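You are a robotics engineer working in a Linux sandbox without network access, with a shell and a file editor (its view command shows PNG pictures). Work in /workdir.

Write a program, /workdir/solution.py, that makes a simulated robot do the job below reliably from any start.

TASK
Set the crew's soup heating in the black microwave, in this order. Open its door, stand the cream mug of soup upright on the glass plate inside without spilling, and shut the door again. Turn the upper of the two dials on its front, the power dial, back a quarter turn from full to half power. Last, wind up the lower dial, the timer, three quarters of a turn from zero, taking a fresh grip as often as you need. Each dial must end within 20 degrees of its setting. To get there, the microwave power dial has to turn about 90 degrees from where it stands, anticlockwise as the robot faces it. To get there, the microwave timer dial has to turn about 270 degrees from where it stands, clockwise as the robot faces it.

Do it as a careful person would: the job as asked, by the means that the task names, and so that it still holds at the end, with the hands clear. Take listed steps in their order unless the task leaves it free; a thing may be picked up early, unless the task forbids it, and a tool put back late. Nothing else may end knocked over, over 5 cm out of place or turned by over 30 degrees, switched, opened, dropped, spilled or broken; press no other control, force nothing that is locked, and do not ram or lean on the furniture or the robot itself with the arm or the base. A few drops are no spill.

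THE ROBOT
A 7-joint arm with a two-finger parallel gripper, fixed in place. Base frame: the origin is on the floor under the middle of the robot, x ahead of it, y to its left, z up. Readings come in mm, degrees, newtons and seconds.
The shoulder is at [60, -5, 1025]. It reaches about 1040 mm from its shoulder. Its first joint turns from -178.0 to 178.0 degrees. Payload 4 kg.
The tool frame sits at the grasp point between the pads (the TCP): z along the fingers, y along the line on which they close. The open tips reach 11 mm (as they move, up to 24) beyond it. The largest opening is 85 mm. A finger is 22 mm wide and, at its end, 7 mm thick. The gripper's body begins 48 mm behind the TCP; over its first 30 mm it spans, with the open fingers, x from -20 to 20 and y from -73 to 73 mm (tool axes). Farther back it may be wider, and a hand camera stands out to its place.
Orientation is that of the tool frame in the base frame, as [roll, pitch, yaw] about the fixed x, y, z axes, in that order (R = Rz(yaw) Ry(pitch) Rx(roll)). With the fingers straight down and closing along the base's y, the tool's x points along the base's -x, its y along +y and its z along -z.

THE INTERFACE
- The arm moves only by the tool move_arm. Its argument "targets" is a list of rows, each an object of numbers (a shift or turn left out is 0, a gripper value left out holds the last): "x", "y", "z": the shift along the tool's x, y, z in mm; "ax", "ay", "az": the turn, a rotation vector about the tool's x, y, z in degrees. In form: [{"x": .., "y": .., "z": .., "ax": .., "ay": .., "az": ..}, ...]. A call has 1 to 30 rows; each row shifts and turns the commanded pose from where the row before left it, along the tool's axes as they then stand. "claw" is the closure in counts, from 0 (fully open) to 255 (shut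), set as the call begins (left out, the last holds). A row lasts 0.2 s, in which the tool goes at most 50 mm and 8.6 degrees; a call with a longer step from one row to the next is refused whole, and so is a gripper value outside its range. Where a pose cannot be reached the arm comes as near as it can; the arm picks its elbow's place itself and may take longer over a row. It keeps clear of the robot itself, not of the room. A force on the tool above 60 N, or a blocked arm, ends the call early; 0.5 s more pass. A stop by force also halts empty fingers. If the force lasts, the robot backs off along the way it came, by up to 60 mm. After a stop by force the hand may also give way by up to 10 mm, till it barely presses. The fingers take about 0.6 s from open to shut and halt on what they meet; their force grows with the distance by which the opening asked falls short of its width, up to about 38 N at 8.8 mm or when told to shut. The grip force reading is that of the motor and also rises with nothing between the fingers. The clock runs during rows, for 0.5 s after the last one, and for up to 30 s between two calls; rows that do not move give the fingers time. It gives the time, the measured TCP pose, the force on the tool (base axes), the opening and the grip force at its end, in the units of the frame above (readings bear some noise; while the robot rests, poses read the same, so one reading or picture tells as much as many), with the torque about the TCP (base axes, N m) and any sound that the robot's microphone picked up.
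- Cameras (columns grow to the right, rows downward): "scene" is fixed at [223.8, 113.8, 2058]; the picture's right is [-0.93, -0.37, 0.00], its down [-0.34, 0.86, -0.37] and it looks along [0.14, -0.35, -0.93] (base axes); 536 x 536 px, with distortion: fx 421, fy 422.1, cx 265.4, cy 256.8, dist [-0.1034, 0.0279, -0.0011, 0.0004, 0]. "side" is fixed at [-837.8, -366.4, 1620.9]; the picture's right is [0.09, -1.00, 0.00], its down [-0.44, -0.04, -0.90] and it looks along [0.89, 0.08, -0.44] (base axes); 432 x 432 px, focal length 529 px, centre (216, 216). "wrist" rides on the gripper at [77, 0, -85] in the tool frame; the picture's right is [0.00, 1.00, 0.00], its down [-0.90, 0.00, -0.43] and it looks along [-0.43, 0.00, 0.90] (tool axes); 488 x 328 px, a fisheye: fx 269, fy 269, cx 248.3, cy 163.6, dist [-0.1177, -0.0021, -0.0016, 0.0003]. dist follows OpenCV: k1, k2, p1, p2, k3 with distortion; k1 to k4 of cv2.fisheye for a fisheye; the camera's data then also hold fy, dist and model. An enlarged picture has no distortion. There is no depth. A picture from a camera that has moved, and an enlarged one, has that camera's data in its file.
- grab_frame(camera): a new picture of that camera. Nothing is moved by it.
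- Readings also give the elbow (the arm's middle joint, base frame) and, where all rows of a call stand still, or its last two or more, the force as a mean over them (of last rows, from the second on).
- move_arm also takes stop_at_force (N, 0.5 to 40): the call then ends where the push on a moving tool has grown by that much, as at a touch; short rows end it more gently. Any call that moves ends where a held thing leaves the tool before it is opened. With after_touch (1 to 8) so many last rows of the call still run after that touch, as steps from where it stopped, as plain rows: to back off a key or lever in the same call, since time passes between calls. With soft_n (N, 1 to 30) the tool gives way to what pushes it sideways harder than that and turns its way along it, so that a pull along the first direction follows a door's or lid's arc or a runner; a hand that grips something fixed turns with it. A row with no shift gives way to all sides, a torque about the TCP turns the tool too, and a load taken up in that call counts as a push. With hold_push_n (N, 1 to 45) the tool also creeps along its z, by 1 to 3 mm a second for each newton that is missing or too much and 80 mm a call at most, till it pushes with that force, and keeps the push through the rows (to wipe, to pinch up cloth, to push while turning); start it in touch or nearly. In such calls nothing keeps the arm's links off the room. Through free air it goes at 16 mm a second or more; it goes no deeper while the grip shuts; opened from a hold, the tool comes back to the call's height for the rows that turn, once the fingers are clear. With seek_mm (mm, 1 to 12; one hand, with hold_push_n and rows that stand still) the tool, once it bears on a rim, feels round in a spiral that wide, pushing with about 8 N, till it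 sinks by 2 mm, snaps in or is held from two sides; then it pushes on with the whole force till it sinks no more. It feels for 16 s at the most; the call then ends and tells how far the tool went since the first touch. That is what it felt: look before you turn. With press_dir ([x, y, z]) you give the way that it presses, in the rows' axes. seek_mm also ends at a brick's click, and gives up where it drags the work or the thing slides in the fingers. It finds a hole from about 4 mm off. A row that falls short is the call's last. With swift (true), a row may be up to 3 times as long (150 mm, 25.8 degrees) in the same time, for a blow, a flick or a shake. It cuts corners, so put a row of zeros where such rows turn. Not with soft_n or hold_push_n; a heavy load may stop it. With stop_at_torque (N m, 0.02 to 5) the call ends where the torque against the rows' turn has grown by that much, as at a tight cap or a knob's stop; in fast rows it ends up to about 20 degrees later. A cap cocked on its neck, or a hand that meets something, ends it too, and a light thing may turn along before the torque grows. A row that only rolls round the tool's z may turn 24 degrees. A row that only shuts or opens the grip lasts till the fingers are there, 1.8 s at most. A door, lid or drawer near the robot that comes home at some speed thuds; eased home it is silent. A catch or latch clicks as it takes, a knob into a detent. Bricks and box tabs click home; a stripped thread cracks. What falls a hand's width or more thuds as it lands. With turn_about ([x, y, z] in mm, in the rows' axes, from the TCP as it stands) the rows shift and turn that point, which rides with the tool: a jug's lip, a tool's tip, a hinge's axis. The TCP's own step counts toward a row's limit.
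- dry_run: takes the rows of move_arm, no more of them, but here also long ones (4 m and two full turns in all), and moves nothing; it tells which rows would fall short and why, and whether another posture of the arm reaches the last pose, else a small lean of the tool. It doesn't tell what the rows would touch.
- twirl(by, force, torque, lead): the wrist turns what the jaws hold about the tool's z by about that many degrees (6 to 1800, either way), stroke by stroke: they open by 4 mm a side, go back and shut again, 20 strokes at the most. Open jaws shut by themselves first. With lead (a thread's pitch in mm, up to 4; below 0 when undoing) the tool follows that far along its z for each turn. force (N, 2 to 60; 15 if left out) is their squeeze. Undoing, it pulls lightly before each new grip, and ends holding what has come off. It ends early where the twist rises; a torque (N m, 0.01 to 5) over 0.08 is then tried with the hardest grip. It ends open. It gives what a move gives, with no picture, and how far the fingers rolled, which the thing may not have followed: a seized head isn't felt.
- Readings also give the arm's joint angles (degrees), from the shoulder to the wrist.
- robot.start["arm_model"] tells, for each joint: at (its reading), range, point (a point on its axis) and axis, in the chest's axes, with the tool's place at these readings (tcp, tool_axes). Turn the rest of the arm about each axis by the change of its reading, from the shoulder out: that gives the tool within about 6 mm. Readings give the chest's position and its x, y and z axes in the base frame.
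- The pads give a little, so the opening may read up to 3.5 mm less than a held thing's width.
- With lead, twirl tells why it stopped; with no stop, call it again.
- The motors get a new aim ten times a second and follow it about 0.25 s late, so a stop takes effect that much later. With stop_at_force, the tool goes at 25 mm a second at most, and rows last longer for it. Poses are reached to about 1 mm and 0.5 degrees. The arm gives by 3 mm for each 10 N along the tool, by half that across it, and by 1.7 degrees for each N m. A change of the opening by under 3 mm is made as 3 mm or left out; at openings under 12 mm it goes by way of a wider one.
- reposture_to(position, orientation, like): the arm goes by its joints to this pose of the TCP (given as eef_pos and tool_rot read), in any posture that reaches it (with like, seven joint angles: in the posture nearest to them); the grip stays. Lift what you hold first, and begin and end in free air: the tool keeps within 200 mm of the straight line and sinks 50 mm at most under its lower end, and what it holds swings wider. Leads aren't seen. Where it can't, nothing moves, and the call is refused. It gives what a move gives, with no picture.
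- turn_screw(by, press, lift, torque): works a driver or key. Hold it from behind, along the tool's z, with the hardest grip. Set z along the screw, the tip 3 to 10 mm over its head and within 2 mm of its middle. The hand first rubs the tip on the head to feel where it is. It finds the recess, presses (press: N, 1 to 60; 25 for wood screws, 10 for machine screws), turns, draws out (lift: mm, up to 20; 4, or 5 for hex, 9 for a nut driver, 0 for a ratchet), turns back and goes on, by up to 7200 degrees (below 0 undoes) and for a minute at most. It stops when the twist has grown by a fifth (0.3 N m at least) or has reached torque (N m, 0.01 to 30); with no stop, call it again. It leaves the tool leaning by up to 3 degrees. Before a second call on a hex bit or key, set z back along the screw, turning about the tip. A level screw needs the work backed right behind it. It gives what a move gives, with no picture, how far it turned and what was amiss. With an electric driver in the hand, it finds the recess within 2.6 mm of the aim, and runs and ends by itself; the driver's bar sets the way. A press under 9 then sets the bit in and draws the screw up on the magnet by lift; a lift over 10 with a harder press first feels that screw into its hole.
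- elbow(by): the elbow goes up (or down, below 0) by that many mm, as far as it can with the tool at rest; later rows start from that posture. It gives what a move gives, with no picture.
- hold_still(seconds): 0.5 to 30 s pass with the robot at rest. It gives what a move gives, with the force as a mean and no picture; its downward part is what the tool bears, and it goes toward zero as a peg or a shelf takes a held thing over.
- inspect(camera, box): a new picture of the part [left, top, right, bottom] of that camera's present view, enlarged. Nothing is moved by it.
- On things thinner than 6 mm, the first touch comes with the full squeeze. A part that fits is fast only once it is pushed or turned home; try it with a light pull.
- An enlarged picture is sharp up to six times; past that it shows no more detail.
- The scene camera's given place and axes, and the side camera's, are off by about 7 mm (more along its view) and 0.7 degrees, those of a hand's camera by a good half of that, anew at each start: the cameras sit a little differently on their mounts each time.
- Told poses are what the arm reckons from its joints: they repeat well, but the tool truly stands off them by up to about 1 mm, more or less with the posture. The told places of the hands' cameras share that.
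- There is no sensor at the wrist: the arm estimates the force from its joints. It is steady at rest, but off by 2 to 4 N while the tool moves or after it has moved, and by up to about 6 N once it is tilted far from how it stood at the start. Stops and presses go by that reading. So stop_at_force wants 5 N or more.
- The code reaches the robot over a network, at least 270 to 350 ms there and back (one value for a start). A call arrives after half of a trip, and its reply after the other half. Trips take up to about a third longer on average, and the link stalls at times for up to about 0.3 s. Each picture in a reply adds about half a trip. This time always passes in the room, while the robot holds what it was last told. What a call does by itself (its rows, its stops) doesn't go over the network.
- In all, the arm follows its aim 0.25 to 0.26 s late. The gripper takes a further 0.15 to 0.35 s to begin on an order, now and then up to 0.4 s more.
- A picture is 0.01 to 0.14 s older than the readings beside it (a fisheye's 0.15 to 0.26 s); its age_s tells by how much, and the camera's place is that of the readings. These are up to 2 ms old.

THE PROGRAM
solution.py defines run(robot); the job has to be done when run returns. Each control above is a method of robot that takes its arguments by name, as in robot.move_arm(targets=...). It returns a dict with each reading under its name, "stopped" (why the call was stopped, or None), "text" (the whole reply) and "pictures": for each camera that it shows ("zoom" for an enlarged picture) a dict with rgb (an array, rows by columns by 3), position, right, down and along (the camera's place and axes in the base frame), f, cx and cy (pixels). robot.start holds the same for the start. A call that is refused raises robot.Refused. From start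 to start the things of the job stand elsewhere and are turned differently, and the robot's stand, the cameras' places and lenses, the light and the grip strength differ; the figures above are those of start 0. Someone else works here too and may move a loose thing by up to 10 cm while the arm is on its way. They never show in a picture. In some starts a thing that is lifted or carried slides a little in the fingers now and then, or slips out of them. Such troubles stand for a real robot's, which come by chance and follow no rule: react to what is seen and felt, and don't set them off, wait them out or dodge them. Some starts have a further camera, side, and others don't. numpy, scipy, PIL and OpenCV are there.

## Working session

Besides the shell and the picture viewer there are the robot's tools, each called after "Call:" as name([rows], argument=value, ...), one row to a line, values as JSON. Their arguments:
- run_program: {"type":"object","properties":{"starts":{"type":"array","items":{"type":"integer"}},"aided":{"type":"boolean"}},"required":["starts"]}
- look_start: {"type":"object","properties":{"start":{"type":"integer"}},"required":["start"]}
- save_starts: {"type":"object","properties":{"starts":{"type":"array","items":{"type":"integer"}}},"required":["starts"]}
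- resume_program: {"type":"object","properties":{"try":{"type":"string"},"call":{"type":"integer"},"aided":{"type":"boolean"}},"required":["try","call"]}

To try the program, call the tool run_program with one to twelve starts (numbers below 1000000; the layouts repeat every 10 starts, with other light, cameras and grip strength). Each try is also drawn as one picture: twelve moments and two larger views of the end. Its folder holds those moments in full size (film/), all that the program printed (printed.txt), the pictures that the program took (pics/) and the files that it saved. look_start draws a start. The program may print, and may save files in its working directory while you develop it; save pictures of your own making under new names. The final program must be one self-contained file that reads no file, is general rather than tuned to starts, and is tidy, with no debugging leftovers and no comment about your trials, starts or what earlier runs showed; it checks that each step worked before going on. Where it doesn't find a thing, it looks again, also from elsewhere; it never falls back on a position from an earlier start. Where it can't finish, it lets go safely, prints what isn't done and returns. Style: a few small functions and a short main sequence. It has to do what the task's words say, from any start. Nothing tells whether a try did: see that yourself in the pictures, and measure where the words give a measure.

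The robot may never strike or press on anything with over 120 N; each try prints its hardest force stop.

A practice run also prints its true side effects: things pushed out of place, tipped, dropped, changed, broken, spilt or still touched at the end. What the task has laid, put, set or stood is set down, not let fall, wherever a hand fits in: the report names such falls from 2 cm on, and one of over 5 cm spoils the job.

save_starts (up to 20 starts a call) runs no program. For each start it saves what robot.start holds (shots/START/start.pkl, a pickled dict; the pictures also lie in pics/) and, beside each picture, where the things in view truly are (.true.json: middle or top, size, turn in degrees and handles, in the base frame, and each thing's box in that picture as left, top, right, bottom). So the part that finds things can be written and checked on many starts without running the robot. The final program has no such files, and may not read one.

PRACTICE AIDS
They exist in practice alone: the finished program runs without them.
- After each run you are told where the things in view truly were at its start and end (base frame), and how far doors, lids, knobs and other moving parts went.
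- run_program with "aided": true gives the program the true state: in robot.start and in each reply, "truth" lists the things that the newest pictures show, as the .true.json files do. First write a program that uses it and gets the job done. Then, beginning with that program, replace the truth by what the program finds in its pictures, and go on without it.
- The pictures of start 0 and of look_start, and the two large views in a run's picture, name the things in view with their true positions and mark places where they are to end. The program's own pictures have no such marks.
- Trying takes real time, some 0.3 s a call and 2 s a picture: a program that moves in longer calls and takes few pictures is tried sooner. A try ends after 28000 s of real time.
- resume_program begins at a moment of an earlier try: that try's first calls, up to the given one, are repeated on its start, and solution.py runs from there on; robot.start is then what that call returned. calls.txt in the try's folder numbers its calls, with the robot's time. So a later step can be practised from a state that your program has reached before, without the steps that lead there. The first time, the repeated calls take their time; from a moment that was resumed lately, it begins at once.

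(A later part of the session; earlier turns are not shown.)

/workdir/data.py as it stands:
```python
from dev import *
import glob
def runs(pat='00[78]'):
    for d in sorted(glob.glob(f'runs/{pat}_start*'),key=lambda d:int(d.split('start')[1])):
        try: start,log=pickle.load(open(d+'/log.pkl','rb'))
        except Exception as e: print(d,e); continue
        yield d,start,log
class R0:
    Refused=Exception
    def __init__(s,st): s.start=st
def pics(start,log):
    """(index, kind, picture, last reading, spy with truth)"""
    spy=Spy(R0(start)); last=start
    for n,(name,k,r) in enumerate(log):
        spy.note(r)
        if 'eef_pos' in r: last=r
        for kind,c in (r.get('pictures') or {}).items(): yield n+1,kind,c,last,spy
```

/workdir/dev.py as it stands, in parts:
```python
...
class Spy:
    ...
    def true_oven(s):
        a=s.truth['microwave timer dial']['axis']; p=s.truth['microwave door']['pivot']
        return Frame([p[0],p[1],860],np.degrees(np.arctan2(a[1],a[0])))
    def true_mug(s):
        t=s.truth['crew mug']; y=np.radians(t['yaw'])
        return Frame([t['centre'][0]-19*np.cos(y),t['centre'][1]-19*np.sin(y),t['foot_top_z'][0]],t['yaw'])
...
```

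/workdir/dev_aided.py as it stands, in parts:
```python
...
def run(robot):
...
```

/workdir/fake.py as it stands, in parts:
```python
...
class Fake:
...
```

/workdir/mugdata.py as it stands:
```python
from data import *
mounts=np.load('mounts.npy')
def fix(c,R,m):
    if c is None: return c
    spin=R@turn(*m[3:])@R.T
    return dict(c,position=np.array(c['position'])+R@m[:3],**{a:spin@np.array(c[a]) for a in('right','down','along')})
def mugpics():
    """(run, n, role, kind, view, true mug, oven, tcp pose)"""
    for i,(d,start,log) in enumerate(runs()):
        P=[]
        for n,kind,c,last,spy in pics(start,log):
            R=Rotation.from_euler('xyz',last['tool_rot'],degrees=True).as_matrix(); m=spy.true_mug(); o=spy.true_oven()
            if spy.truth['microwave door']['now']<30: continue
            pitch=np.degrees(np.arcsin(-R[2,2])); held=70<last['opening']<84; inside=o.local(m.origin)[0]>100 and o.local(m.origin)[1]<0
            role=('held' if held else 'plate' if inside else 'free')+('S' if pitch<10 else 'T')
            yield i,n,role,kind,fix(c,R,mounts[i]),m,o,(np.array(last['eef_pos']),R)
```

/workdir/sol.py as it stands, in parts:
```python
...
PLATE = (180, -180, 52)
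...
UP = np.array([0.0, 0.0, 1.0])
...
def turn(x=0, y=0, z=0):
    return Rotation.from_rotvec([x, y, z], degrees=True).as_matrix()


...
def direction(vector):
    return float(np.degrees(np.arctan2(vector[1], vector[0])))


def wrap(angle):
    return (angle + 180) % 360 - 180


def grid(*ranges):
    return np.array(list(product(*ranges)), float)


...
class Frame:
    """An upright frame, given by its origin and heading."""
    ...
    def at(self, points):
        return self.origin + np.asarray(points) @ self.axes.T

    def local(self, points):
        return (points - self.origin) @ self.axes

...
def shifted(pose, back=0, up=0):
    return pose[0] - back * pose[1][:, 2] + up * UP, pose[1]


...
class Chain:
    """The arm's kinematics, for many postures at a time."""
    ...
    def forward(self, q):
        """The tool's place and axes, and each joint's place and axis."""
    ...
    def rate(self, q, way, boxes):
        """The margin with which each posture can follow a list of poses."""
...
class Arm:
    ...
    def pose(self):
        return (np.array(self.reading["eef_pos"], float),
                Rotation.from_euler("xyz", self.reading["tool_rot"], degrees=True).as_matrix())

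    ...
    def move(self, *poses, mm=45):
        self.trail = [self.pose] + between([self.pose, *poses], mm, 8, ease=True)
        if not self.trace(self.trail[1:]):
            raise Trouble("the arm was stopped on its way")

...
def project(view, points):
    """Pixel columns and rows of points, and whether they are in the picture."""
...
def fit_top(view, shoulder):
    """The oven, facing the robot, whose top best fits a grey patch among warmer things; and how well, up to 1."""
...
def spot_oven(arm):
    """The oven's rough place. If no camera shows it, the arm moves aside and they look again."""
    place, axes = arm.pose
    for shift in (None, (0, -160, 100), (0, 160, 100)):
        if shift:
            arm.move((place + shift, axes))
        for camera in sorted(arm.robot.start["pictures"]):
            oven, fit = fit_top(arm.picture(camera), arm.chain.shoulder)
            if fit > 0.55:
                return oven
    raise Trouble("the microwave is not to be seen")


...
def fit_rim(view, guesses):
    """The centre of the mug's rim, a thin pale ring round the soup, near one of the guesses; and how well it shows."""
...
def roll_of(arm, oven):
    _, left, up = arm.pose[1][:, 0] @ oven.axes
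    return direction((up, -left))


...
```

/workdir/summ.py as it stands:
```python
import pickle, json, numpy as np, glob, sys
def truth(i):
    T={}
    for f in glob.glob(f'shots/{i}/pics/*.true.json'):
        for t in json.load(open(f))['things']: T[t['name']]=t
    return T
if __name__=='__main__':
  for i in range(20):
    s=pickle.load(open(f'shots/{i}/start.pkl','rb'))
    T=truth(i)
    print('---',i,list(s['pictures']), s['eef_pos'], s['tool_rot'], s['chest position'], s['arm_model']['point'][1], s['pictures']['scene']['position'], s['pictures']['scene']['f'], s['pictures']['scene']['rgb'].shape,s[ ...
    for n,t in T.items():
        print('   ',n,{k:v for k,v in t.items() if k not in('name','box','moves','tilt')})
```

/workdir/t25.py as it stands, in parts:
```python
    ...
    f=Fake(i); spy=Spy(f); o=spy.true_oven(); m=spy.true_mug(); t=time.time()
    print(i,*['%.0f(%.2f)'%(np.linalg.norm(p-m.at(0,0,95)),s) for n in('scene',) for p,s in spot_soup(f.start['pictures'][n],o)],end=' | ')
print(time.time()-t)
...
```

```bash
    """The angle, clockwise from up, of the white mark on a dial's ridge, and how clearly it shows."""
    grey = np.log(smooth(view, 1.5).mean(0) + 15)
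    ridge = grid([0], (-2.4, -0.5, 0.5, 2.4), range(-17, 18, 2))

    def score(guesses):
        spins = Rotation.from_euler("x", -guesses[:, :1], degrees=True).as_matrix()
        points = (guesses * [0, 1, 1] + [RIDGE_FACE, *dial])[:, None] + ridge @ spins
        shades = sample(view, grey, oven.at(points)).reshape(len(guesses), 4, -1)
        mark = np.clip(shades[:, 1:3, 13:].min(1) - shades[:, ::3, 13:].max(1), -0.15, 0.15).mean(1)
        uneven = np.ptp(shades[:, :, :11], axis=1).clip(0, 0.3).mean(1)
        return np.nan_to_num(mark - uneven / 2 - 0.003 * (guesses[:, 1:] ** 2).sum(1), nan=-1)

    best, clarity = climb(score, grid(range(0, 360, 3), range(-2, 3), range(-2, 3)), [2, 0.5, 0.5])
    return best[0], clarity


def rolling(oven, dial, start, end, back):
    """Poses in which the hand rolls clockwise from start to end, that far back from a grip on the dial's ridge."""
    return [(oven.at((RIDGE_FACE - 14 - back, *dial)), oven.tool(0, 0, roll)) for roll in np.linspace(start, end, 4)]


def roll_of(arm, oven):
    _, left, up = arm.pose[1][:, 0] @ oven.axes
    return direction((up, -left))


def read_dial(arm, oven, dial):
    """The dial's angle. Against glare the camera looks again from other sides."""
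    for roll in (None, 0, -60, 45):
        if roll is not None:
            arm.move(*rolling(oven, dial, roll_of(arm, oven), roll, 45))
        angle, clarity = fit_mark(arm.zoom(oven.at((RIDGE_FACE, *dial)), 40), oven, dial)
        if clarity > 0.04:
            return angle
    raise Trouble("the dial's mark is not to be seen")


def twist(arm, oven, dial, start, end):
    """Take the dial's ridge with the hand rolled to start, roll to end and let go."""
    arm.move(*rolling(oven, dial, roll_of(arm, oven), start, 45))
    grip, *rest = rolling(oven, dial, start, end, 0)
    try:
        arm.feel(grip)
        if np.linalg.norm(arm.pose[0] - grip[0]) < 5:
            arm.grip(0)
        if arm.holds(9):
            arm.trace(between([arm.pose] + rest, 5, 8), stop_at_torque=1.5)
    finally:
        arm.grip(32)
        arm.move(shifted(arm.pose, 45))


def turn_dial(arm, oven, dial, by):
    """Turn a dial clockwise by that angle, stroke by stroke, reading its mark after each."""
    arm.grip(32)
    way = rolling(oven, dial, 0, -92, 45) + rolling(oven, dial, -92, 92, 0) + rolling(oven, dial, 92, 92, 90)
    arm.prepare([way], furniture(oven, 0), clutter(oven))
    angle = read_dial(arm, oven, dial)
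    goal = angle + by
    for _ in range(6):
        sense = np.sign(goal - angle)
        start = (sense * angle + 100) % 180 - 100
        stroke = min(abs(goal - angle), 92 - start)
        twist(arm, oven, dial, sense * start, sense * (start + stroke))
        halfway = angle + sense * stroke / 2
        angle = halfway + wrap(read_dial(arm, oven, dial) - halfway)
        if abs(goal - angle) < 9:
            return arm.move(shifted(arm.pose, 45))
    raise Trouble("the dial does not follow the hand")


# ---------------------------------------------------------------- the job

def run(robot):
    arm = Arm(robot)
    steps = [("open the door", lambda: set_door(arm, oven, 0, DOOR_OPEN)),
             ("stand the mug on the plate", lambda: load_mug(arm, oven)),
             ("shut the door", lambda: set_door(arm, oven, DOOR_OPEN, 0)),
             ("set half power", lambda: turn_dial(arm, oven, POWER, -90)),
             ("wind up the timer", lambda: turn_dial(arm, oven, TIMER, 270))]
    try:
        oven = find_oven(arm)
        while steps:
            steps[0][1]()
            steps.pop(0)
        print("The soup is heating.")
    except (Trouble, robot.Refused) as trouble:
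        print(f"Stopped, as {trouble}. Not done: {', '.join(name for name, _ in steps)}.")
E
cat > dev_run.py <<'E'
import sys; sys.path.insert(0,'/workdir')
from dev import *
def spied(name,show):
    f=getattr(sol,name)
    def g(*a,**k):
        r=f(*a,**k)
        try: print('   >>',name,show(r,*a))
        except Exception as e: print('   >>',name,'?',repr(e))
        return r
    setattr(sol,name,g)
def run(robot):
    real=sys.stdout; sys.stdout=open('out.txt','w',buffering=1)
    spy=Spy(robot)
    def fo(r,arm): spy.oven=r; return r.origin,r.yaw,arm.mount.round(2).tolist()
    spied('find_oven',fo)
    spied('fit_top',lambda r,*a:(r[0].origin,r[0].yaw,r[1]))
    spied('find_words',lambda r,v,o:[(o.local(s)-w)[1:] for w,s in r])
    spied('fit_words',lambda r,*a:(r[0].origin,r[0].yaw,r[2]))
    spied('swing_door',lambda r,*a:r)
    spied('spot_soup',lambda r,v,o:[o.local(p) for p in r])
    spied('fit_rim',lambda r,v,g:(spy.oven.local(r[0]),'%.2f'%r[1]))
    spied('fit_handle',lambda r,*a:(wrap(r[0]-spy.oven.yaw),'%.2f'%r[1]))
    spied('fit_mark',lambda r,*a:('%.0f %.2f'%r))
    spied('top_way',lambda r,*a:1/0) if 0 else None
    route=Chain.route
    def rt(s,*a):
        r=route(s,*a); print('   >> lack %.0f'%r[1]); return r
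    Chain.route=rt
    try: sol.run(spy)
    finally:
        spy.save(); sys.stdout=real
        print(''.join(l for l in open('out.txt') if l[0].isupper()))
E
sed -i 's/s.oven.local(p) if s.oven else p/s.oven.local(p) if s.oven else p/' dev.py; grep -n "\.at(" dev.py fake.py; wc -l sol.py; awk 'length>120' sol.py | wc -l
```

```text
823 sol.py
5
```

```bash
cd /workdir && cat > t12.py <<'E'
from fake import *
import io, contextlib, re
def test(i,mug=None):
    f=Fake(i); spy=Spy(f); oven=spy.true_oven(); S={'mug':mug(oven) if mug else spy.true_mug(),'held':None,'dial':{POWER:180,TIMER:0}}; info=[]
    class A(Arm):
        def picture(s,camera='wrist'): return {'position':np.zeros(3)}
        def zoom(s,*a): return {'position':np.zeros(3)}
        def grip(s,o):
            super().grip(o); p,R=s.pose; l=oven.local(p)
            if o==0:
                if np.linalg.norm((p-S['mug'].origin)[:2])<5: f.op=78; S['held']=direction(R[:,1])-S['mug'].yaw
                elif l[1]<-390: f.op=9; S['d']=roll_of(s,oven)
                s.reading['opening']=f.op
            elif S['held'] is not None: S['mug']=Frame([*p[:2],860],direction(R[:,1])-S['held']); S['held']=None
            elif 'd' in S: S['dial'][POWER if l[2]>150 else TIMER]+=wrap(roll_of(s,oven)-S.pop('d')-np.sign(-1 if l[2]>150 else 1)*90)+np.sign(-1 if l[2]>150 else 1)*90
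        def feel(s,*a,**k): super().feel(*a,**k); s.clicks=1; return len(a)>1 and a[1]==6
    n=[0]
    def fw(s,r): n[0]+=3; return oven,np.zeros(6),n[0]
    def see(arm,o):
        p=arm.pose[0]; d=S['mug'].at((0,0,95))-(p+arm.pose[1]@[77,0,-85])
        return (S['mug'],float(-d[2]>.82*np.linalg.norm(d))) if np.linalg.norm(d)<400 else (None,0)
    sol.Arm=A; sol.spot_oven=lambda a:oven; sol.find_words=lambda *a:[]; sol.fit_words=fw; sol.see_mug=see
    sol.spot_soup=lambda *a:[S['mug'].at((0,0,95))]; sol.fit_rim=lambda v,g:(g.max(0),1); sol.mug_on_plate=lambda *a:oven.local(S['mug'].origin)[0]>100
    sol.fit_mark=lambda v,o,d:(S['dial'][d],1)
    def rt(s,*a):
        r=ROUTE(s,*a); info.append('L%.0f'%r[1] if r[1] else '.'); return r
    def ch(s,w,near,b):
        r=CHOOSE(s,w,near,b); info.append(' %d/%.0f'%(r[0],s.rate(r[1],w[r[0]],b).min())); return r
    Chain.route=rt; Chain.choose=ch
    b=io.StringIO(); t=time.time()
    with contextlib.redirect_stdout(b): sol.run(spy)
    open(f'/tmp/fake{i}.txt','w').write(b.getvalue())
    print(i,'t %.0f rep %d cpu %.0f'%(f.t,f.nrep,time.time()-t),''.join(info),[l for l in b.getvalue().split('\n') if l[:1].isupper()],[round(v) for v in S['dial'].values()],'reach' in b.getvalue(), 'maxz %.0f'%f.K.forward(np.array(f.track))[0][:,2].max(),flush=True)
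ROUTE,CHOOSE=Chain.route,Chain.choose
if __name__=='__main__':
    for i in map(int,sys.argv[1:]): test(i)
E
export OMP_NUM_THREADS=1; (python3 t12.py 0 2 4 6 8 > /tmp/a.txt 2>&1 &  python3 t12.py 1 3 5 7 9 > /tmp/b.txt 2>&1; wait; cat /tmp/a.txt /tmp/b.txt)
```

```text
0 t 215 rep 26 cpu 12  0/56. 0/29. 2/50. 0/51. 0/37. 0/50. 0/30. 0/36. 0/42. 0/21. 0/25. ['The soup is heating.'] [90, 270] False maxz 1330
2 t 227 rep 27 cpu 16  0/52. 0/51. 0/51. 0/52. 0/36. 6/33. 3/37. 0/31. 0/35. 0/21. 0/21. ['The soup is heating.'] [90, 270] False maxz 1444
4 t 241 rep 23 cpu 16  0/56. 0/28. 2/50. 0/53. 0/39. 0/51. 18/46. 0/32. 0/31. 0/37. 0/22. 0/25. ['The soup is heating.'] [90, 270] False maxz 1352
6 t 227 rep 25 cpu 19  0/50. 0/50. 0/53. 0/52. 0/36. 0/57. 1/31. 0/32. 0/38. 0/22. 0/22. ['The soup is heating.'] [90, 270] False maxz 1286
8 t 226 rep 24 cpu 13  0/50. 0/53. 0/57. 0/50. 0/36. 0/52. 3/44. 0/32. 0/36. 0/22. 0/20. ['The soup is heating.'] [90, 270] False maxz 1240
1 t 220 rep 24 cpu 12  0/56. 0/29. 2/50. 0/51. 0/37. 0/50. 0/41. 0/38. 0/41. 0/23. 0/25. ['The soup is heating.'] [90, 270] False maxz 1355
3 t 234 rep 29 cpu 22  0/51. 0/29. 2/58. 0/52. 0/38. 0/50. 0/28. 0/33. 0/41. 0/23. 0/25. ['The soup is heating.'] [90, 270] False maxz 1413
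5 t 223 rep 24 cpu 15  0/51. 0/51. 0/52. 0/52. 0/37. 0/50. 3/44. 0/32. 0/40. 0/22. 0/22. ['The soup is heating.'] [90, 270] False maxz 1387
7 t 247 rep 30 cpu 17  0/56. 0/28. 2/53. 0/52. 0/37. 0/51. 5/44. 0/31. 0/36. 0/24. 0/22. ['The soup is heating.'] [90, 270] False maxz 1395
9 t 253 rep 26 cpu 20  0/49. 0/28. 2/50. 0/51. 0/35. 0/50. 5/31. 0/32. 0/35. 0/37. 0/22. 0/22. ['The soup is heating.'] [90, 270] False maxz 1363
```

```bash
cd /workdir && cat > t15.py <<'E'
from fake import *
for i in range(int(sys.argv[1]),20,2):
    f=Fake(i); spy=Spy(f); oven=spy.true_oven(); P=f.start['pictures']; out=[]
    for n in sorted(P):
        t=time.time(); o,s=fit_top(P[n],f.K.shoulder)
        out.append('%s %s %5.1f s%.2f'%(n,oven.local(o.at((0,-228,0)))[:2]+[0,228],wrap(o.yaw-oven.yaw),s))
    c=dict(P['scene']); im=c['rgb'].copy()
    u,v,_=project(c,oven.at(grid((-30,390),(30,-485),(0,270)))); cv2.fillConvexPoly(im,cv2.convexHull(np.c_[u,v].astype(np.int32)),(190,140,100)); c['rgb']=im
    print(i,*out,'masked %.2f'%fit_top(c,f.K.shoulder)[1],f.start['eef_pos'],sep='  ',flush=True)
E
export OMP_NUM_THREADS=1; (python3 t15.py 0 > /tmp/a.txt &  python3 t15.py 1 > /tmp/b.txt; wait; cat /tmp/a.txt /tmp/b.txt | sort -n)
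```

```text
0  scene [-5.1 -6. ]  -1.1 s0.77  side [-22.  -12.1]   1.3 s0.34  wrist [-547.1  534.5]  90.9 s0.28  masked 0.08  [342.4, -155.8, 1215.6]
1  scene [ 2.4 10. ]  -0.7 s0.85  side [-9.6 67.1] -69.0 s0.25  wrist [-103.1   81.4]  -0.0 s0.16  masked 0.10  [146.3, -346.3, 1200.7]
2  scene [-5.1 14.4]  -0.7 s0.81  side [-11.3   0.3]   1.0 s0.52  wrist [-167.9  203.9] -49.6 s0.06  masked 0.10  [185.8, -327.4, 1164.5]
3  scene [-10.6 -12.9]  -0.1 s0.69  side [ -12.5 -126.5]   1.3 s0.17  wrist [-138.3   20.6] -41.1 s0.13  masked 0.11  [-22.8, -375.5, 1164.4]
4  scene [-0.1 -1.8]   0.4 s0.84  side [ -51.9 -354. ] -59.8 s0.12  wrist [-117.1 -181.8]   0.1 s0.15  masked 0.03  [226.5, -299.9, 1164.5]
5  scene [-13.6  -7.8]   0.2 s0.81  side [-17.   -5.6]   0.5 s0.27  wrist [-78.5 233.2] -52.6 s0.07  masked 0.02  [280.6, -250.3, 1165.2]
6  scene [-4.1 -9.7]   1.0 s0.86  side [-22.7   5.5]   0.9 s0.31  wrist [-117.5  277.7] -45.2 s0.06  masked 0.03  [260.2, -271.8, 1165.1]
7  scene [-10.8   5.5]  -0.8 s0.78  side [ 5.7 -8. ]   1.5 s0.33  wrist [-122. -233.]   0.5 s0.20  masked 0.09  [186.3, -327.5, 1164.4]
8  scene [-3.1 10.9]  -1.3 s0.98  side [-7.4  3.1]   0.5 s0.44  wrist [-201.4  191.1] -49.2 s0.11  masked 0.08  [222.5, -303.6, 1164.3]
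9  scene [2.3 6.9]   0.9 s0.85  side [-28.5 291.8]  23.0 s0.21  wrist [-155.6   90.9]   3.5 s0.15  masked 0.10  [139.6, -349.5, 1164.4]
10  scene [-2.3  8.1]  -0.1 s0.81  side [ 0.8 -5.7]  -0.1 s0.24  wrist [-39.7  72.8] -46.5 s0.13  masked 0.22  [57.1, -371.9, 1206.3]
11  scene [ 5.9 24.8]  -0.2 s0.78  side [3.3 6.9]   0.4 s0.33  wrist [ -20.5 -135.1]  -2.9 s0.17  masked 0.16  [273.0, -258.8, 1187.0]
12  scene [ 20.2 -18.3]   1.0 s0.90  side [ 1.9 13.7]  -0.3 s0.35  wrist [-530.1   32.8] -116.3 s0.05  masked 0.09  [150.1, -345.1, 1164.3]
13  scene [-8.9  2.6]   0.1 s0.89  side [-64.6 144.8] -45.1 s0.26  wrist [-556.   585.1]  88.8 s0.29  masked 0.08  [360.2, -107.8, 1214.1]
14  scene [-0.1 -2.3]   0.1 s0.69  side [-8.5  7.6]  -0.2 s0.27  wrist [-90.7  -0.4]  -3.6 s0.21  masked 0.17  [346.1, -146.7, 1223.9]
15  scene [-7.6 -9.6]   1.1 s0.84  side [15.5  6.1]   2.3 s0.38  wrist [154.7  -6.6] -45.7 s0.19  masked 0.04  [303.1, -222.9, 1210.1]
16  scene [-4.8 -5.8]   0.6 s0.87  side [-11.7 -12. ]   0.2 s0.32  wrist [-121.3   45.7] -81.9 s0.08  masked 0.15  [128.3, -354.3, 1164.1]
17  scene [-4.6 -2.2]  -0.3 s0.85  side [-12.5  -7.9]   0.3 s0.49  wrist [-548.9  602. ]  91.8 s0.24  masked 0.04  [348.8, -138.6, 1204.9]
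18  scene [-10.4  21.5]  -0.4 s0.92  side [ 4.8 17. ]   0.7 s0.31  wrist [ -5.6 629. ] -26.4 s0.15  masked 0.04  [349.4, -140.1, 1217.8]
19  scene [25.1 14.6]  -1.0 s0.86  side [  -1.1 -287. ] -80.6 s0.21  wrist [-143.7  100.3]   2.5 s0.14  masked 0.11  [158.9, -341.2, 1164.2]
```

```bash
cd /workdir && python3 - <<'E'
s=open('sol.py').read()
s=s.replace('''    place, axes = arm.pose
    for shift in (None, (0, -160, 100), (0, 160, 100)):
        if shift:
            arm.move((place + shift, axes))
        for camera in sorted(arm.robot.start["pictures"]):
            oven, fit = fit_top(arm.picture(camera), arm.chain.shoulder)
            if fit > 0.55:
''','''    (place, axes), shoulder = arm.pose, arm.chain.shoulder
    for aside in (0, -30, 30):
        if aside:
            arm.move(shifted(arm.pose, 0, 60), (shoulder + turn(z=aside) @ (place - shoulder) + 120 * UP, turn(z=aside) @ axes))
        for camera in sorted(arm.robot.start["pictures"]):
            oven, fit = fit_top(arm.picture(camera), shoulder)
            if fit > 0.45:
''')
open('sol.py','w').write(s)
E
sed -i 's/m.at(0,0,95)/m.at((0,0,95))/' mugdata.py; cat > t28.py <<'E'
from mugdata import *
for i,n,role,kind,c,m,o,pose in mugpics():
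    if kind=='zoom' and role in('freeS','plateS'):
        middle=o.at(PLATE)+95*UP
        rim,fit=fit_rim(c,middle+grid(range(-80,80,4),range(-80,80,4),[0]))
        print(i,role,o.local(rim),'%.2f'%fit,project(c,middle)[2])
E
python3 t28.py; cp dev_run.py solution.py
```

```text
0 freeS [  74.3 -197.1  147. ] 0.06 False
0 plateS [ 170.5 -180.5  147. ] 0.47 True
1 freeS [  91.8 -178.2  147. ] 0.11 False
1 plateS [ 173.9 -181.   147. ] 0.44 True
2 freeS [  93.2 -162.8  147. ] 0.02 False
2 plateS [ 169.6 -181.6  147. ] 0.48 True
3 freeS [  92.8 -180.3  147. ] 0.10 False
3 plateS [ 169.9 -180.   147. ] 0.42 True
4 freeS [  87.9 -180.5  147. ] 0.12 False
5 freeS [  96.7 -246.1  147. ] 0.10 False
5 plateS [ 167.6 -182.1  147. ] 0.43 True
6 freeS [  96.7 -230.4  147. ] 0.12 False
6 plateS [ 168.8 -181.9  147. ] 0.48 True
7 freeS [  93.1 -180.5  147. ] 0.13 False
7 plateS [ 173.7 -181.   147. ] 0.49 True
8 freeS [  92.1 -243.   147. ] 0.11 False
8 plateS [ 169.8 -183.6  147. ] 0.45 True
9 freeS [  93.1 -185.5  147. ] 0.10 False
9 plateS [ 178.4 -180.8  147. ] 0.43 True
```

Call:
run_program(starts=[20,24,22,29], aided=false)

```text
start 20: the program ran to its end; ended at 269 s after 125 calls; force stops 0; side effects: none; picture: runs/009_start20/film.png
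truly, at the start (base frame, mm): microwave door middle [363.0, -511.0, 1001.0], turned to 0.0 degrees (shut 0.0, open 100.0); crew mug middle [794.0, 20.0, 907.0], turned 37.0 degrees; microwave power dial middle [182.0, -653.0, 1054.0], turned to 180.0 degrees (shut 0.0, open 180.0); microwave timer dial middle [182.0, -653.0, 957.0], turned to 0.0 degrees (shut 0.0, open 300.0); crew towel middle [438.0, -665.0, 1133.0], its own corners [[452.0, -765.0, 1131.0], [456.0, -761.0, 1133.0], [453.0, -758.0, 1134.0], [448.0, -759.0, 1136.0]], 27% lying open
truly, at the end (base frame, mm): microwave door middle [363.0, -511.0, 1001.0], turned to -0.0 degrees (shut 0.0, open 100.0); crew mug middle [473.0, -641.0, 959.0], turned -139.0 degrees; microwave power dial middle [182.0, -653.0, 1054.0], turned to 88.8 degrees (shut 0.0, open 180.0); microwave timer dial middle [182.0, -653.0, 957.0], turned to 269.9 degrees (shut 0.0, open 300.0); glue dish middle [-71.0, -806.0, 873.0], turned 45.0 degrees; crew towel middle [438.0, -665.0, 1133.0], its own corners [[452.0, -765.0, 1131.0], [456.0, -761.0, 1133.0], [453.0, -758.0, 1134.0], [448.0, -759.0, 1136.0]], 27% lying open; air compressor drain valve middle [-99.0, -940.0, 945.0], turned to 0.0 degrees (shut 0.0, open 80.0)
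truly, parts that move: microwave door turns from 0 (shut) to 100 (open) degrees: 0 at the start, 0 to 77.9 on the way, -0 at the end; microwave power dial turns from 0 (shut) to 180 (open) degrees: 180 at the start, 88.8 to 180 on the way, 88.8 at the end; microwave timer dial turns from 0 (shut) to 300 (open) degrees: 0 at the start, 0 to 270.2 on the way, 269.9 at the end; microwave turntable turns from 0 (shut) to 90 (open) degrees: 0 at the start, 0 to 196.7 on the way, 196.7 at the end; air clamp air valve turns from 0 (shut) to 50 (open) degrees: -0 at the start, -0 to -0 on the way, -0 at the end; lunch box lid turns from 0 (shut) to 105 (open) degrees: -0 at the start, -0 to -0 on the way, -0 at the end; kettle switch turns from 0 (shut) to 14 (open) degrees: 0 at the start, 0 to 0 on the way, 0 at the end; kettle lid turns from 0 (shut) to 82 (open) degrees: -0 at the start, -0 to -0 on the way, -0 at the end
The soup is heating.

start 24: the program ran to its end; ended at 306 s after 146 calls; force stops 0; side effects: none; picture: runs/009_start24/film.png
truly, at the start (base frame, mm): microwave door middle [363.0, -511.0, 1001.0], turned to 0.0 degrees (shut 0.0, open 100.0); crew mug middle [841.0, -163.0, 907.0], turned 146.0 degrees; microwave power dial middle [182.0, -653.0, 1054.0], turned to 180.0 degrees (shut 0.0, open 180.0); microwave timer dial middle [182.0, -653.0, 957.0], turned to 0.0 degrees (shut 0.0, open 300.0); lunch box lid middle [582.0, -270.0, 927.0], turned to -0.0 degrees (shut 0.0, open 105.0); lunch box middle [580.0, -269.0, 881.0], turned 53.0 degrees
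truly, at the end (base frame, mm): microwave door middle [363.0, -511.0, 1001.0], turned to -0.0 degrees (shut 0.0, open 100.0); crew mug middle [476.0, -649.0, 959.0], turned -132.0 degrees; microwave power dial middle [182.0, -653.0, 1054.0], turned to 90.1 degrees (shut 0.0, open 180.0); microwave timer dial middle [182.0, -653.0, 957.0], turned to 269.5 degrees (shut 0.0, open 300.0); glue dish middle [-71.0, -806.0, 873.0], turned 45.0 degrees; microwave turntable middle [474.0, -634.0, 908.0], turned to 939.5 degrees (shut 0.0, open 90.0); crew towel middle [438.0, -665.0, 1133.0], its own corners [[452.0, -765.0, 1131.0], [456.0, -761.0, 1133.0], [453.0, -758.0, 1134.0], [448.0, -759.0, 1136.0]], 27% lying open; air compressor drain valve middle [-99.0, -940.0, 945.0], turned to 0.0 degrees (shut 0.0, open 80.0)
truly, parts that move: microwave door turns from 0 (shut) to 100 (open) degrees: 0 at the start, 0 to 78.3 on the way, -0 at the end; microwave power dial turns from 0 (shut) to 180 (open) degrees: 180 at the start, 90.1 to 180 on the way, 90.1 at the end; microwave timer dial turns from 0 (shut) to 300 (open) degrees: 0 at the start, 0 to 269.9 on the way, 269.5 at the end; lunch box lid turns from 0 (shut) to 105 (open) degrees: -0 at the start, -0 to -0 on the way, -0 at the end; microwave turntable turns from 0 (shut) to 90 (open) degrees: 0 at the start, 0 to 939.5 on the way, 939.5 at the end; air clamp air valve turns from 0 (shut) to 50 (open) degrees: -0 at the start, -0 to -0 on the way, -0 at the end; kettle switch turns from 0 (shut) to 14 (open) degrees: 0 at the start, 0 to 0 on the way, 0 at the end; kettle lid turns from 0 (shut) to 82 (open) degrees: -0 at the start, -0 to -0 on the way, -0 at the end
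The soup is heating.

start 22: the program ran to its end; ended at 304 s after 130 calls; force stops 0; side effects: none; picture: runs/009_start22/film.png
truly, at the start (base frame, mm): microwave door middle [568.0, -404.0, 1001.0], turned to 0.0 degrees (shut 0.0, open 100.0); crew mug middle [798.0, 191.0, 907.0], turned -9.0 degrees; microwave power dial middle [541.0, -633.0, 1054.0], turned to 180.0 degrees (shut 0.0, open 180.0); microwave timer dial middle [541.0, -633.0, 957.0], turned to 0.0 degrees (shut 0.0, open 300.0); lunch box lid middle [553.0, -79.0, 927.0], turned to -0.0 degrees (shut 0.0, open 105.0); lunch box middle [550.0, -80.0, 881.0], turned 98.0 degrees
truly, at the end (base frame, mm): microwave door middle [568.0, -404.0, 1001.0], turned to -0.0 degrees (shut 0.0, open 100.0); crew mug middle [736.0, -416.0, 959.0], turned -62.0 degrees; microwave power dial middle [541.0, -633.0, 1054.0], turned to 89.5 degrees (shut 0.0, open 180.0); microwave timer dial middle [541.0, -633.0, 957.0], turned to 269.3 degrees (shut 0.0, open 300.0); glue dish middle [470.0, -920.0, 873.0], turned 90.0 degrees; microwave turntable middle [734.0, -412.0, 908.0], turned to 1019.7 degrees (shut 0.0, open 90.0); crew towel middle [730.0, -460.0, 1133.0], its own corners [[810.0, -521.0, 1131.0], [811.0, -515.0, 1133.0], [807.0, -515.0, 1134.0], [804.0, -519.0, 1136.0]], 27% lying open; air compressor drain valve middle [545.0, -1035.0, 945.0], turned to 0.0 degrees (shut 0.0, open 80.0)
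truly, parts that move: microwave door turns from 0 (shut) to 100 (open) degrees: 0 at the start, 0 to 78.5 on the way, -0 at the end; microwave power dial turns from 0 (shut) to 180 (open) degrees: 180 at the start, 89.3 to 180 on the way, 89.5 at the end; microwave timer dial turns from 0 (shut) to 300 (open) degrees: 0 at the start, 0 to 269.8 on the way, 269.3 at the end; lunch box lid turns from 0 (shut) to 105 (open) degrees: -0 at the start, -0 to -0 on the way, -0 at the end; microwave turntable turns from 0 (shut) to 90 (open) degrees: 0 at the start, 0 to 1019.7 on the way, 1019.7 at the end; kettle switch turns from 0 (shut) to 14 (open) degrees: 0 at the start, 0 to 0 on the way, 0 at the end; kettle lid turns from 0 (shut) to 82 (open) degrees: -0 at the start, -0 to -0 on the way, -0 at the end; radio tuning knob turns from 0 (shut) to 270 (open) degrees: 0 at the start, 0 to 0 on the way, 0 at the end
The soup is heating.

start 29: the program ran to its end; ended at 301 s after 143 calls; force stops 0; side effects: none; picture: runs/009_start29/film.png
truly, at the start (base frame, mm): microwave door middle [364.0, -510.0, 1001.0], turned to 0.0 degrees (shut 0.0, open 100.0); crew mug middle [807.0, 43.0, 907.0], turned -145.0 degrees; microwave plate top [474.0, -634.0, 912.0], turned -135.0 degrees; microwave power dial middle [182.0, -653.0, 1054.0], turned to 180.0 degrees (shut 0.0, open 180.0); microwave timer dial middle [182.0, -653.0, 957.0], turned to 0.0 degrees (shut 0.0, open 300.0); lunch box lid middle [582.0, -270.0, 927.0], turned to -0.0 degrees (shut 0.0, open 105.0); lunch box middle [580.0, -269.0, 881.0], turned 53.0 degrees
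truly, at the end (base frame, mm): microwave door middle [364.0, -510.0, 1001.0], turned to -0.0 degrees (shut 0.0, open 100.0); crew mug middle [482.0, -645.0, 959.0], turned -103.0 degrees; microwave power dial middle [182.0, -653.0, 1054.0], turned to 89.7 degrees (shut 0.0, open 180.0); microwave timer dial middle [182.0, -653.0, 957.0], turned to 269.3 degrees (shut 0.0, open 300.0); glue dish middle [-71.0, -806.0, 873.0], turned 45.0 degrees; crew towel middle [438.0, -665.0, 1133.0], its own corners [[452.0, -765.0, 1131.0], [456.0, -761.0, 1133.0], [453.0, -758.0, 1134.0], [448.0, -759.0, 1136.0]], 27% lying open; air compressor drain valve middle [-99.0, -940.0, 945.0], turned to 0.0 degrees (shut 0.0, open 80.0)
truly, parts that move: microwave door turns from 0 (shut) to 100 (open) degrees: 0 at the start, 0 to 78.2 on the way, -0 at the end; microwave power dial turns from 0 (shut) to 180 (open) degrees: 180 at the start, 89.7 to 180 on the way, 89.7 at the end; microwave timer dial turns from 0 (shut) to 300 (open) degrees: 0 at the start, 0 to 269.7 on the way, 269.3 at the end; lunch box lid turns from 0 (shut) to 105 (open) degrees: -0 at the start, -0 to -0 on the way, -0 at the end; microwave turntable turns from 0 (shut) to 90 (open) degrees: 0 at the start, 0 to 963.3 on the way, 963.3 at the end; air clamp air valve turns from 0 (shut) to 50 (open) degrees: -0 at the start, -0 to -0 on the way, -0 at the end; kettle switch turns from 0 (shut) to 14 (open) degrees: 0 at the start, 0 to 0 on the way, 0 at the end; kettle lid turns from 0 (shut) to 82 (open) degrees: -0 at the start, -0 to -0 on the way, -0 at the end
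The soup is heating.
```

```bash
cd /workdir; ls runs/009_start20; for s in 20 24 22 29; do echo "== $s"; grep -E '>>|^[A-Z]' runs/009_start$s/out.txt | grep -v 'lack 0' | cut -c1-170; done | head -190
```

```text
calls.txt
film
film.png
log.pkl
out.txt
pics
printed.txt
solution.py
== 20
   >> fit_top (array([ 481.3, -381.3,  860. ]), np.float64(-45.54884195577625), np.float32(0.941079))
   >> find_words [array([-1.7, -7. ]), array([-2. , -9.3]), array([-0.7, -9.6])]
   >> fit_words (array([ 478.2, -379.9,  855.3]), np.float64(-45.455790268721756), np.int64(3))
   >> find_words []
   >> fit_words (array([ 478.2, -379.9,  855.3]), np.float64(-45.455790268721756), np.int64(3))
   >> find_words [array([ 0.3, -0.3]), array([-0.1,  1. ]), array([-0.9,  0.9])]
   >> fit_words (array([ 472.4, -375.6,  858.2]), np.float64(-45.31241637862558), np.int64(6))
   >> find_words [array([1. , 0.5]), array([-2.8,  6.9])]
   >> fit_words (array([ 472.2, -378.6,  859.7]), np.float64(-45.232897860424686), np.int64(8))
   >> find_words [array([ 3.6, -5. ]), array([ 3.2, -2. ]), array([-0.5, -2.1])]
   >> fit_words (array([ 472.7, -378.8,  859.6]), np.float64(-45.200040352312364), np.int64(11))
   >> find_oven (array([ 472.7, -378.8,  859.6]), np.float64(-45.200040352312364), [0.72, 1.93, -6.51, 0.02, 0.79, -0.09])
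   >> swing_door 77.79804119810808
   >> spot_soup [array([-47., 486.,  95.])]
   >> spot_soup []
   >> spot_soup [array([-54., 493.,  95.])]
   >> fit_rim (array([-58.2, 488.6,  95. ]), '1.17')
   >> fit_handle (np.float64(81.20004035231239), '0.86')
   >> spot_soup [array([-61., 493.,  95.])]
   >> fit_rim (array([-57.3, 489.5,  95. ]), '1.14')
   >> fit_handle (np.float64(81.20004035231239), '0.91')
   >> fit_rim (array([-55.4, 491. , 137.1]), '0.85')
   >> spot_soup []
   >> spot_soup [array([ -54., -228.,   95.])]
   >> fit_rim (array([ -55.1, -231.5,   95. ]), '1.11')
   >> fit_handle (np.float64(21.200040352312357), '0.91')
   >> spot_soup [array([ -61., -228.,   95.])]
   >> fit_rim (array([ -57.8, -230.4,   95. ]), '0.98')
   >> fit_handle (np.float64(19.200040352312357), '0.52')
   >> fit_rim (array([ -59.1, -231.2,  174.8]), '0.77')
   >> fit_rim (array([ 173.8, -181.4,  147. ]), '0.48')
   >> swing_door 0.38521005481766224
   >> fit_mark 179 0.12
   >> fit_mark 88 0.14
   >> fit_mark -0 0.14
   >> fit_mark 91 0.12
   >> fit_mark 270 0.11
The soup is heating.
== 24
   >> fit_top (array([ 471.9, -346. ,  860. ]), np.float64(-44.17259828404986), np.float32(0.82150006))
   >> find_words [array([-17.3,   2.8]), array([-17.1,  17.9]), array([-33.8,  20.7])]
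   >> fit_words (array([ 475.6, -380.9,  859.8]), np.float64(-44.4259023930278), np.int64(3))
   >> find_words []
   >> fit_words (array([ 475.6, -380.9,  859.8]), np.float64(-44.4259023930278), np.int64(3))
   >> find_words [array([ 0.1, -0. ]), array([-0. ,  0.7]), array([-1.8,  2.1])]
   >> fit_words (array([ 476.8, -382.8,  860.7]), np.float64(-44.706324965670206), np.int64(6))
   >> find_words [array([ 1.8, -3.9]), array([-1.2, -2.1])]
   >> fit_words (array([ 477. , -380.6,  859.4]), np.float64(-44.94271485941875), np.int64(8))
   >> find_words [array([-0.2, -0.5]), array([-0.2,  2.2]), array([-2.9,  2.7])]
   >> fit_words (array([ 475.6, -379.9,  859.7]), np.float64(-44.90705451890845), np.int64(11))
   >> find_oven (array([ 475.6, -379.9,  859.7]), np.float64(-44.90705451890845), [1.54, -2.15, -3.47, -0.21, -0.3, -0.03])
   >> swing_door 78.15128869638681
   >> spot_soup [array([ 93., 430.,  95.])]
   >> spot_soup []
   >> spot_soup [array([121., 416.,  95.])]
   >> fit_rim (array([124.7, 415.1,  95. ]), '1.05')
   >> fit_handle (np.float64(-169.09294548109153), '0.87')
   >> spot_soup [array([128., 416.,  95.])]
   >> fit_rim (array([125.3, 415.2,  95. ]), '1.23')
   >> fit_handle (np.float64(-169.09294548109153), '0.88')
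   >> fit_rim (array([127. , 416.3, 137.3]), '1.02')
   >> spot_soup [array([ -68., -214.,   95.])]
   >> spot_soup [array([ -54., -228.,   95.])]
   >> fit_rim (array([ -54.7, -229.9,   95. ]), '1.17')
   >> fit_handle (np.float64(102.90705451890847), '0.92')
   >> spot_soup [array([ -54., -228.,   95.])]
   >> fit_rim (array([ -54. , -229.9,   95. ]), '1.21')
   >> fit_handle (np.float64(102.90705451890847), '0.94')
   >> fit_rim (array([ -53.7, -230.5,  134.1]), '0.81')
   >> spot_soup [array([ -68., -214.,   95.])]
   >> spot_soup [array([ -54., -228.,   95.])]
   >> fit_rim (array([ -55.1, -229.3,   95. ]), '1.22')
   >> fit_handle (np.float64(52.90705451890847), '0.89')
   >> spot_soup [array([ -61., -228.,   95.])]
   >> fit_rim (array([ -54.6, -230.1,   95. ]), '1.01')
   >> fit_handle (np.float64(50.90705451890847), '0.41')
   >> fit_rim (array([ -55.3, -231.3,  173.8]), '0.79')
   >> fit_rim (array([ 171.1, -182.2,  147. ]), '0.49')
   >> swing_door 0.05109244651049494
   >> fit_mark 180 0.12
   >> fit_mark 90 0.13
   >> fit_mark 360 0.14
   >> fit_mark 91 0.13
   >> fit_mark 266 0.11
The soup is heating.
== 22
   >> fit_top (array([ 538.6, -223.9,  860. ]), np.float64(0.03777130201027762), np.float32(0.8533691))
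   >> find_words [array([-3.8,  0.7]), array([-3.4, 10.6]), array([-15.8,  12.8])]
   >> fit_words (array([ 557.2, -230.3,  858.8]), np.float64(-0.2166915833223646), np.int64(3))
   >> find_words []
   >> fit_words (array([ 557.2, -230.3,  858.8]), np.float64(-0.2166915833223646), np.int64(3))
   >> find_words [array([-0.2,  0.8]), array([0.6, 1.4]), array([16.5,  3.1])]
   >> fit_words (array([ 548.3, -226.1,  860.7]), np.float64(0.6765698207668269), np.int64(5))
   >> find_words [array([-5.6, -0.8]), array([-4.9,  2.2]), array([-10.6,   6.1])]
   >> fit_words (array([ 553.4, -231.4,  860.2]), np.float64(0.1098601448546093), np.int64(8))
   >> find_words [array([ 1.4, -1.2]), array([2.3, 0.3]), array([-0.9,  2.4])]
   >> fit_words (array([ 553.6, -231.5,  860.2]), np.float64(0.10148263351333567), np.int64(11))
   >> find_oven (array([ 553.6, -231.5,  860.2]), np.float64(0.10148263351333567), [-1.08, 2.17, -3.1, 0.26, 0.31, -0.27])
   >> swing_door 78.45202352860161
   >> spot_soup [array([184., 787.,  95.]), array([219., 423.,  95.])]
   >> spot_soup []
   >> spot_soup [array([191., 836.,  95.])]
   >> fit_rim (array([196. , 838.9,  95. ]), '0.48')
   >> spot_soup [array([226., 423.,  95.])]
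   >> fit_rim (array([225.8, 423.7,  95. ]), '1.05')
   >> fit_handle (np.float64(-8.101482633513342), '0.92')
   >> spot_soup [array([226., 423.,  95.])]
   >> fit_rim (array([227. , 424.5,  95. ]), '1.25')
   >> fit_handle (np.float64(-8.101482633513342), '0.86')
   >> fit_rim (array([227.1, 424.9, 139.1]), '0.98')
   >> spot_soup [array([ -68., -235.,   95.]), array([184., 787.,  95.])]
   >> spot_soup [array([ -54., -228.,   95.])]
   >> fit_rim (array([ -55.5, -231.1,   95. ]), '1.18')
   >> fit_handle (np.float64(1.898517366486658), '0.88')
   >> spot_soup [array([ -61., -228.,   95.])]
   >> fit_rim (array([ -57.2, -232.2,   95. ]), '1.03')
   >> fit_handle (np.float64(1.898517366486658), '0.47')
   >> fit_rim (array([ -57.6, -234.1,  170.5]), '0.77')
   >> fit_rim (array([ 171.8, -180.4,  147. ]), '0.49')
   >> swing_door 0.13949582219260037
   >> fit_mark 179 0.11
   >> fit_mark 89 0.13
   >> fit_mark -0 0.12
   >> fit_mark 93 0.11
   >> fit_mark 271 0.10
The soup is heating.
== 29
   >> fit_top (array([ 462.3, -380.6,  860. ]), np.float64(-44.601999343565375), np.float32(0.80124146))
   >> find_words [array([11.3, -4.5]), array([11.5, -0.1]), array([4.8, 2.2])]
   >> fit_words (array([ 476.9, -380.5,  856. ]), np.float64(-45.0066080947077), np.int64(3))
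   >> find_words []
   >> fit_words (array([ 476.9, -380.5,  856. ]), np.float64(-45.0066080947077), np.int64(3))
   >> find_words [array([ 0.4, -1.1]), array([ 0.8, -0.5]), array([-0.3,  0.5])]
   >> fit_words (array([ 474.9, -378.1,  857. ]), np.float64(-44.88750478437619), np.int64(6))
   >> find_words [array([4.6, 2.9]), array([4.6, 5. ]), array([1.4, 6.4])]
   >> fit_words (array([ 475.4, -380. ,  860.9]), np.float64(-44.9532249273519), np.int64(9))
   >> find_words [array([ 1.7, -6.1]), array([ 1.7, -5.3]), array([-0.5, -4.1])]
   >> fit_words (array([ 474.7, -379.7,  861.1]), np.float64(-44.96330645497261), np.int64(12))
   >> find_oven (array([ 474.7, -379.7,  861.1]), np.float64(-44.96330645497261), [5.71, 1.28, -2.79, 0.07, 0.08, -0.08])
   >> swing_door 78.17347155346704
   >> spot_soup [array([-61., 542.,  95.])]
   >> spot_soup []
   >> spot_soup [array([-61., 549.,  95.])]
   >> fit_rim (array([-60.3, 551.6,  95. ]), '1.11')
   >> fit_handle (np.float64(-99.03669354502739), '0.92')
   >> spot_soup [array([-61., 556.,  95.])]
   >> fit_rim (array([-59.3, 551.8,  95. ]), '1.21')
   >> fit_handle (np.float64(-99.03669354502739), '0.92')
   >> fit_rim (array([-58.4, 552.4, 135.8]), '0.97')
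   >> spot_soup [array([ -54., -228.,   95.])]
   >> spot_soup [array([ -54., -228.,   95.])]
   >> fit_rim (array([ -55.3, -230.1,   95. ]), '1.21')
   >> fit_handle (np.float64(110.96330645497261), '0.93')
   >> spot_soup [array([ -54., -228.,   95.])]
   >> fit_rim (array([ -54.7, -229.9,   95. ]), '1.22')
   >> fit_handle (np.float64(110.96330645497261), '0.97')
   >> fit_rim (array([ -53.3, -230.1,  135.1]), '0.82')
   >> spot_soup []
   >> spot_soup [array([ -54., -228.,   95.])]
   >> fit_rim (array([ -54.3, -230. ,   95. ]), '1.22')
   >> fit_handle (np.float64(52.96330645497261), '0.89')
   >> spot_soup [array([ -61., -228.,   95.])]
   >> fit_rim (array([ -55.7, -231. ,   95. ]), '1.06')
   >> fit_handle (np.float64(50.96330645497261), '0.56')
   >> fit_rim (array([ -59.3, -232.7,  171.9]), '0.88')
   >> fit_rim (array([ 171.1, -182.1,  147. ]), '0.51')
   >> swing_door -0.2035452605707917
   >> fit_mark 179 0.13
   >> fit_mark 89 0.13
   >> fit_mark 360 0.13
   >> fit_mark 91 0.12
   >> fit_mark 266 0.12
The soup is heating.
```

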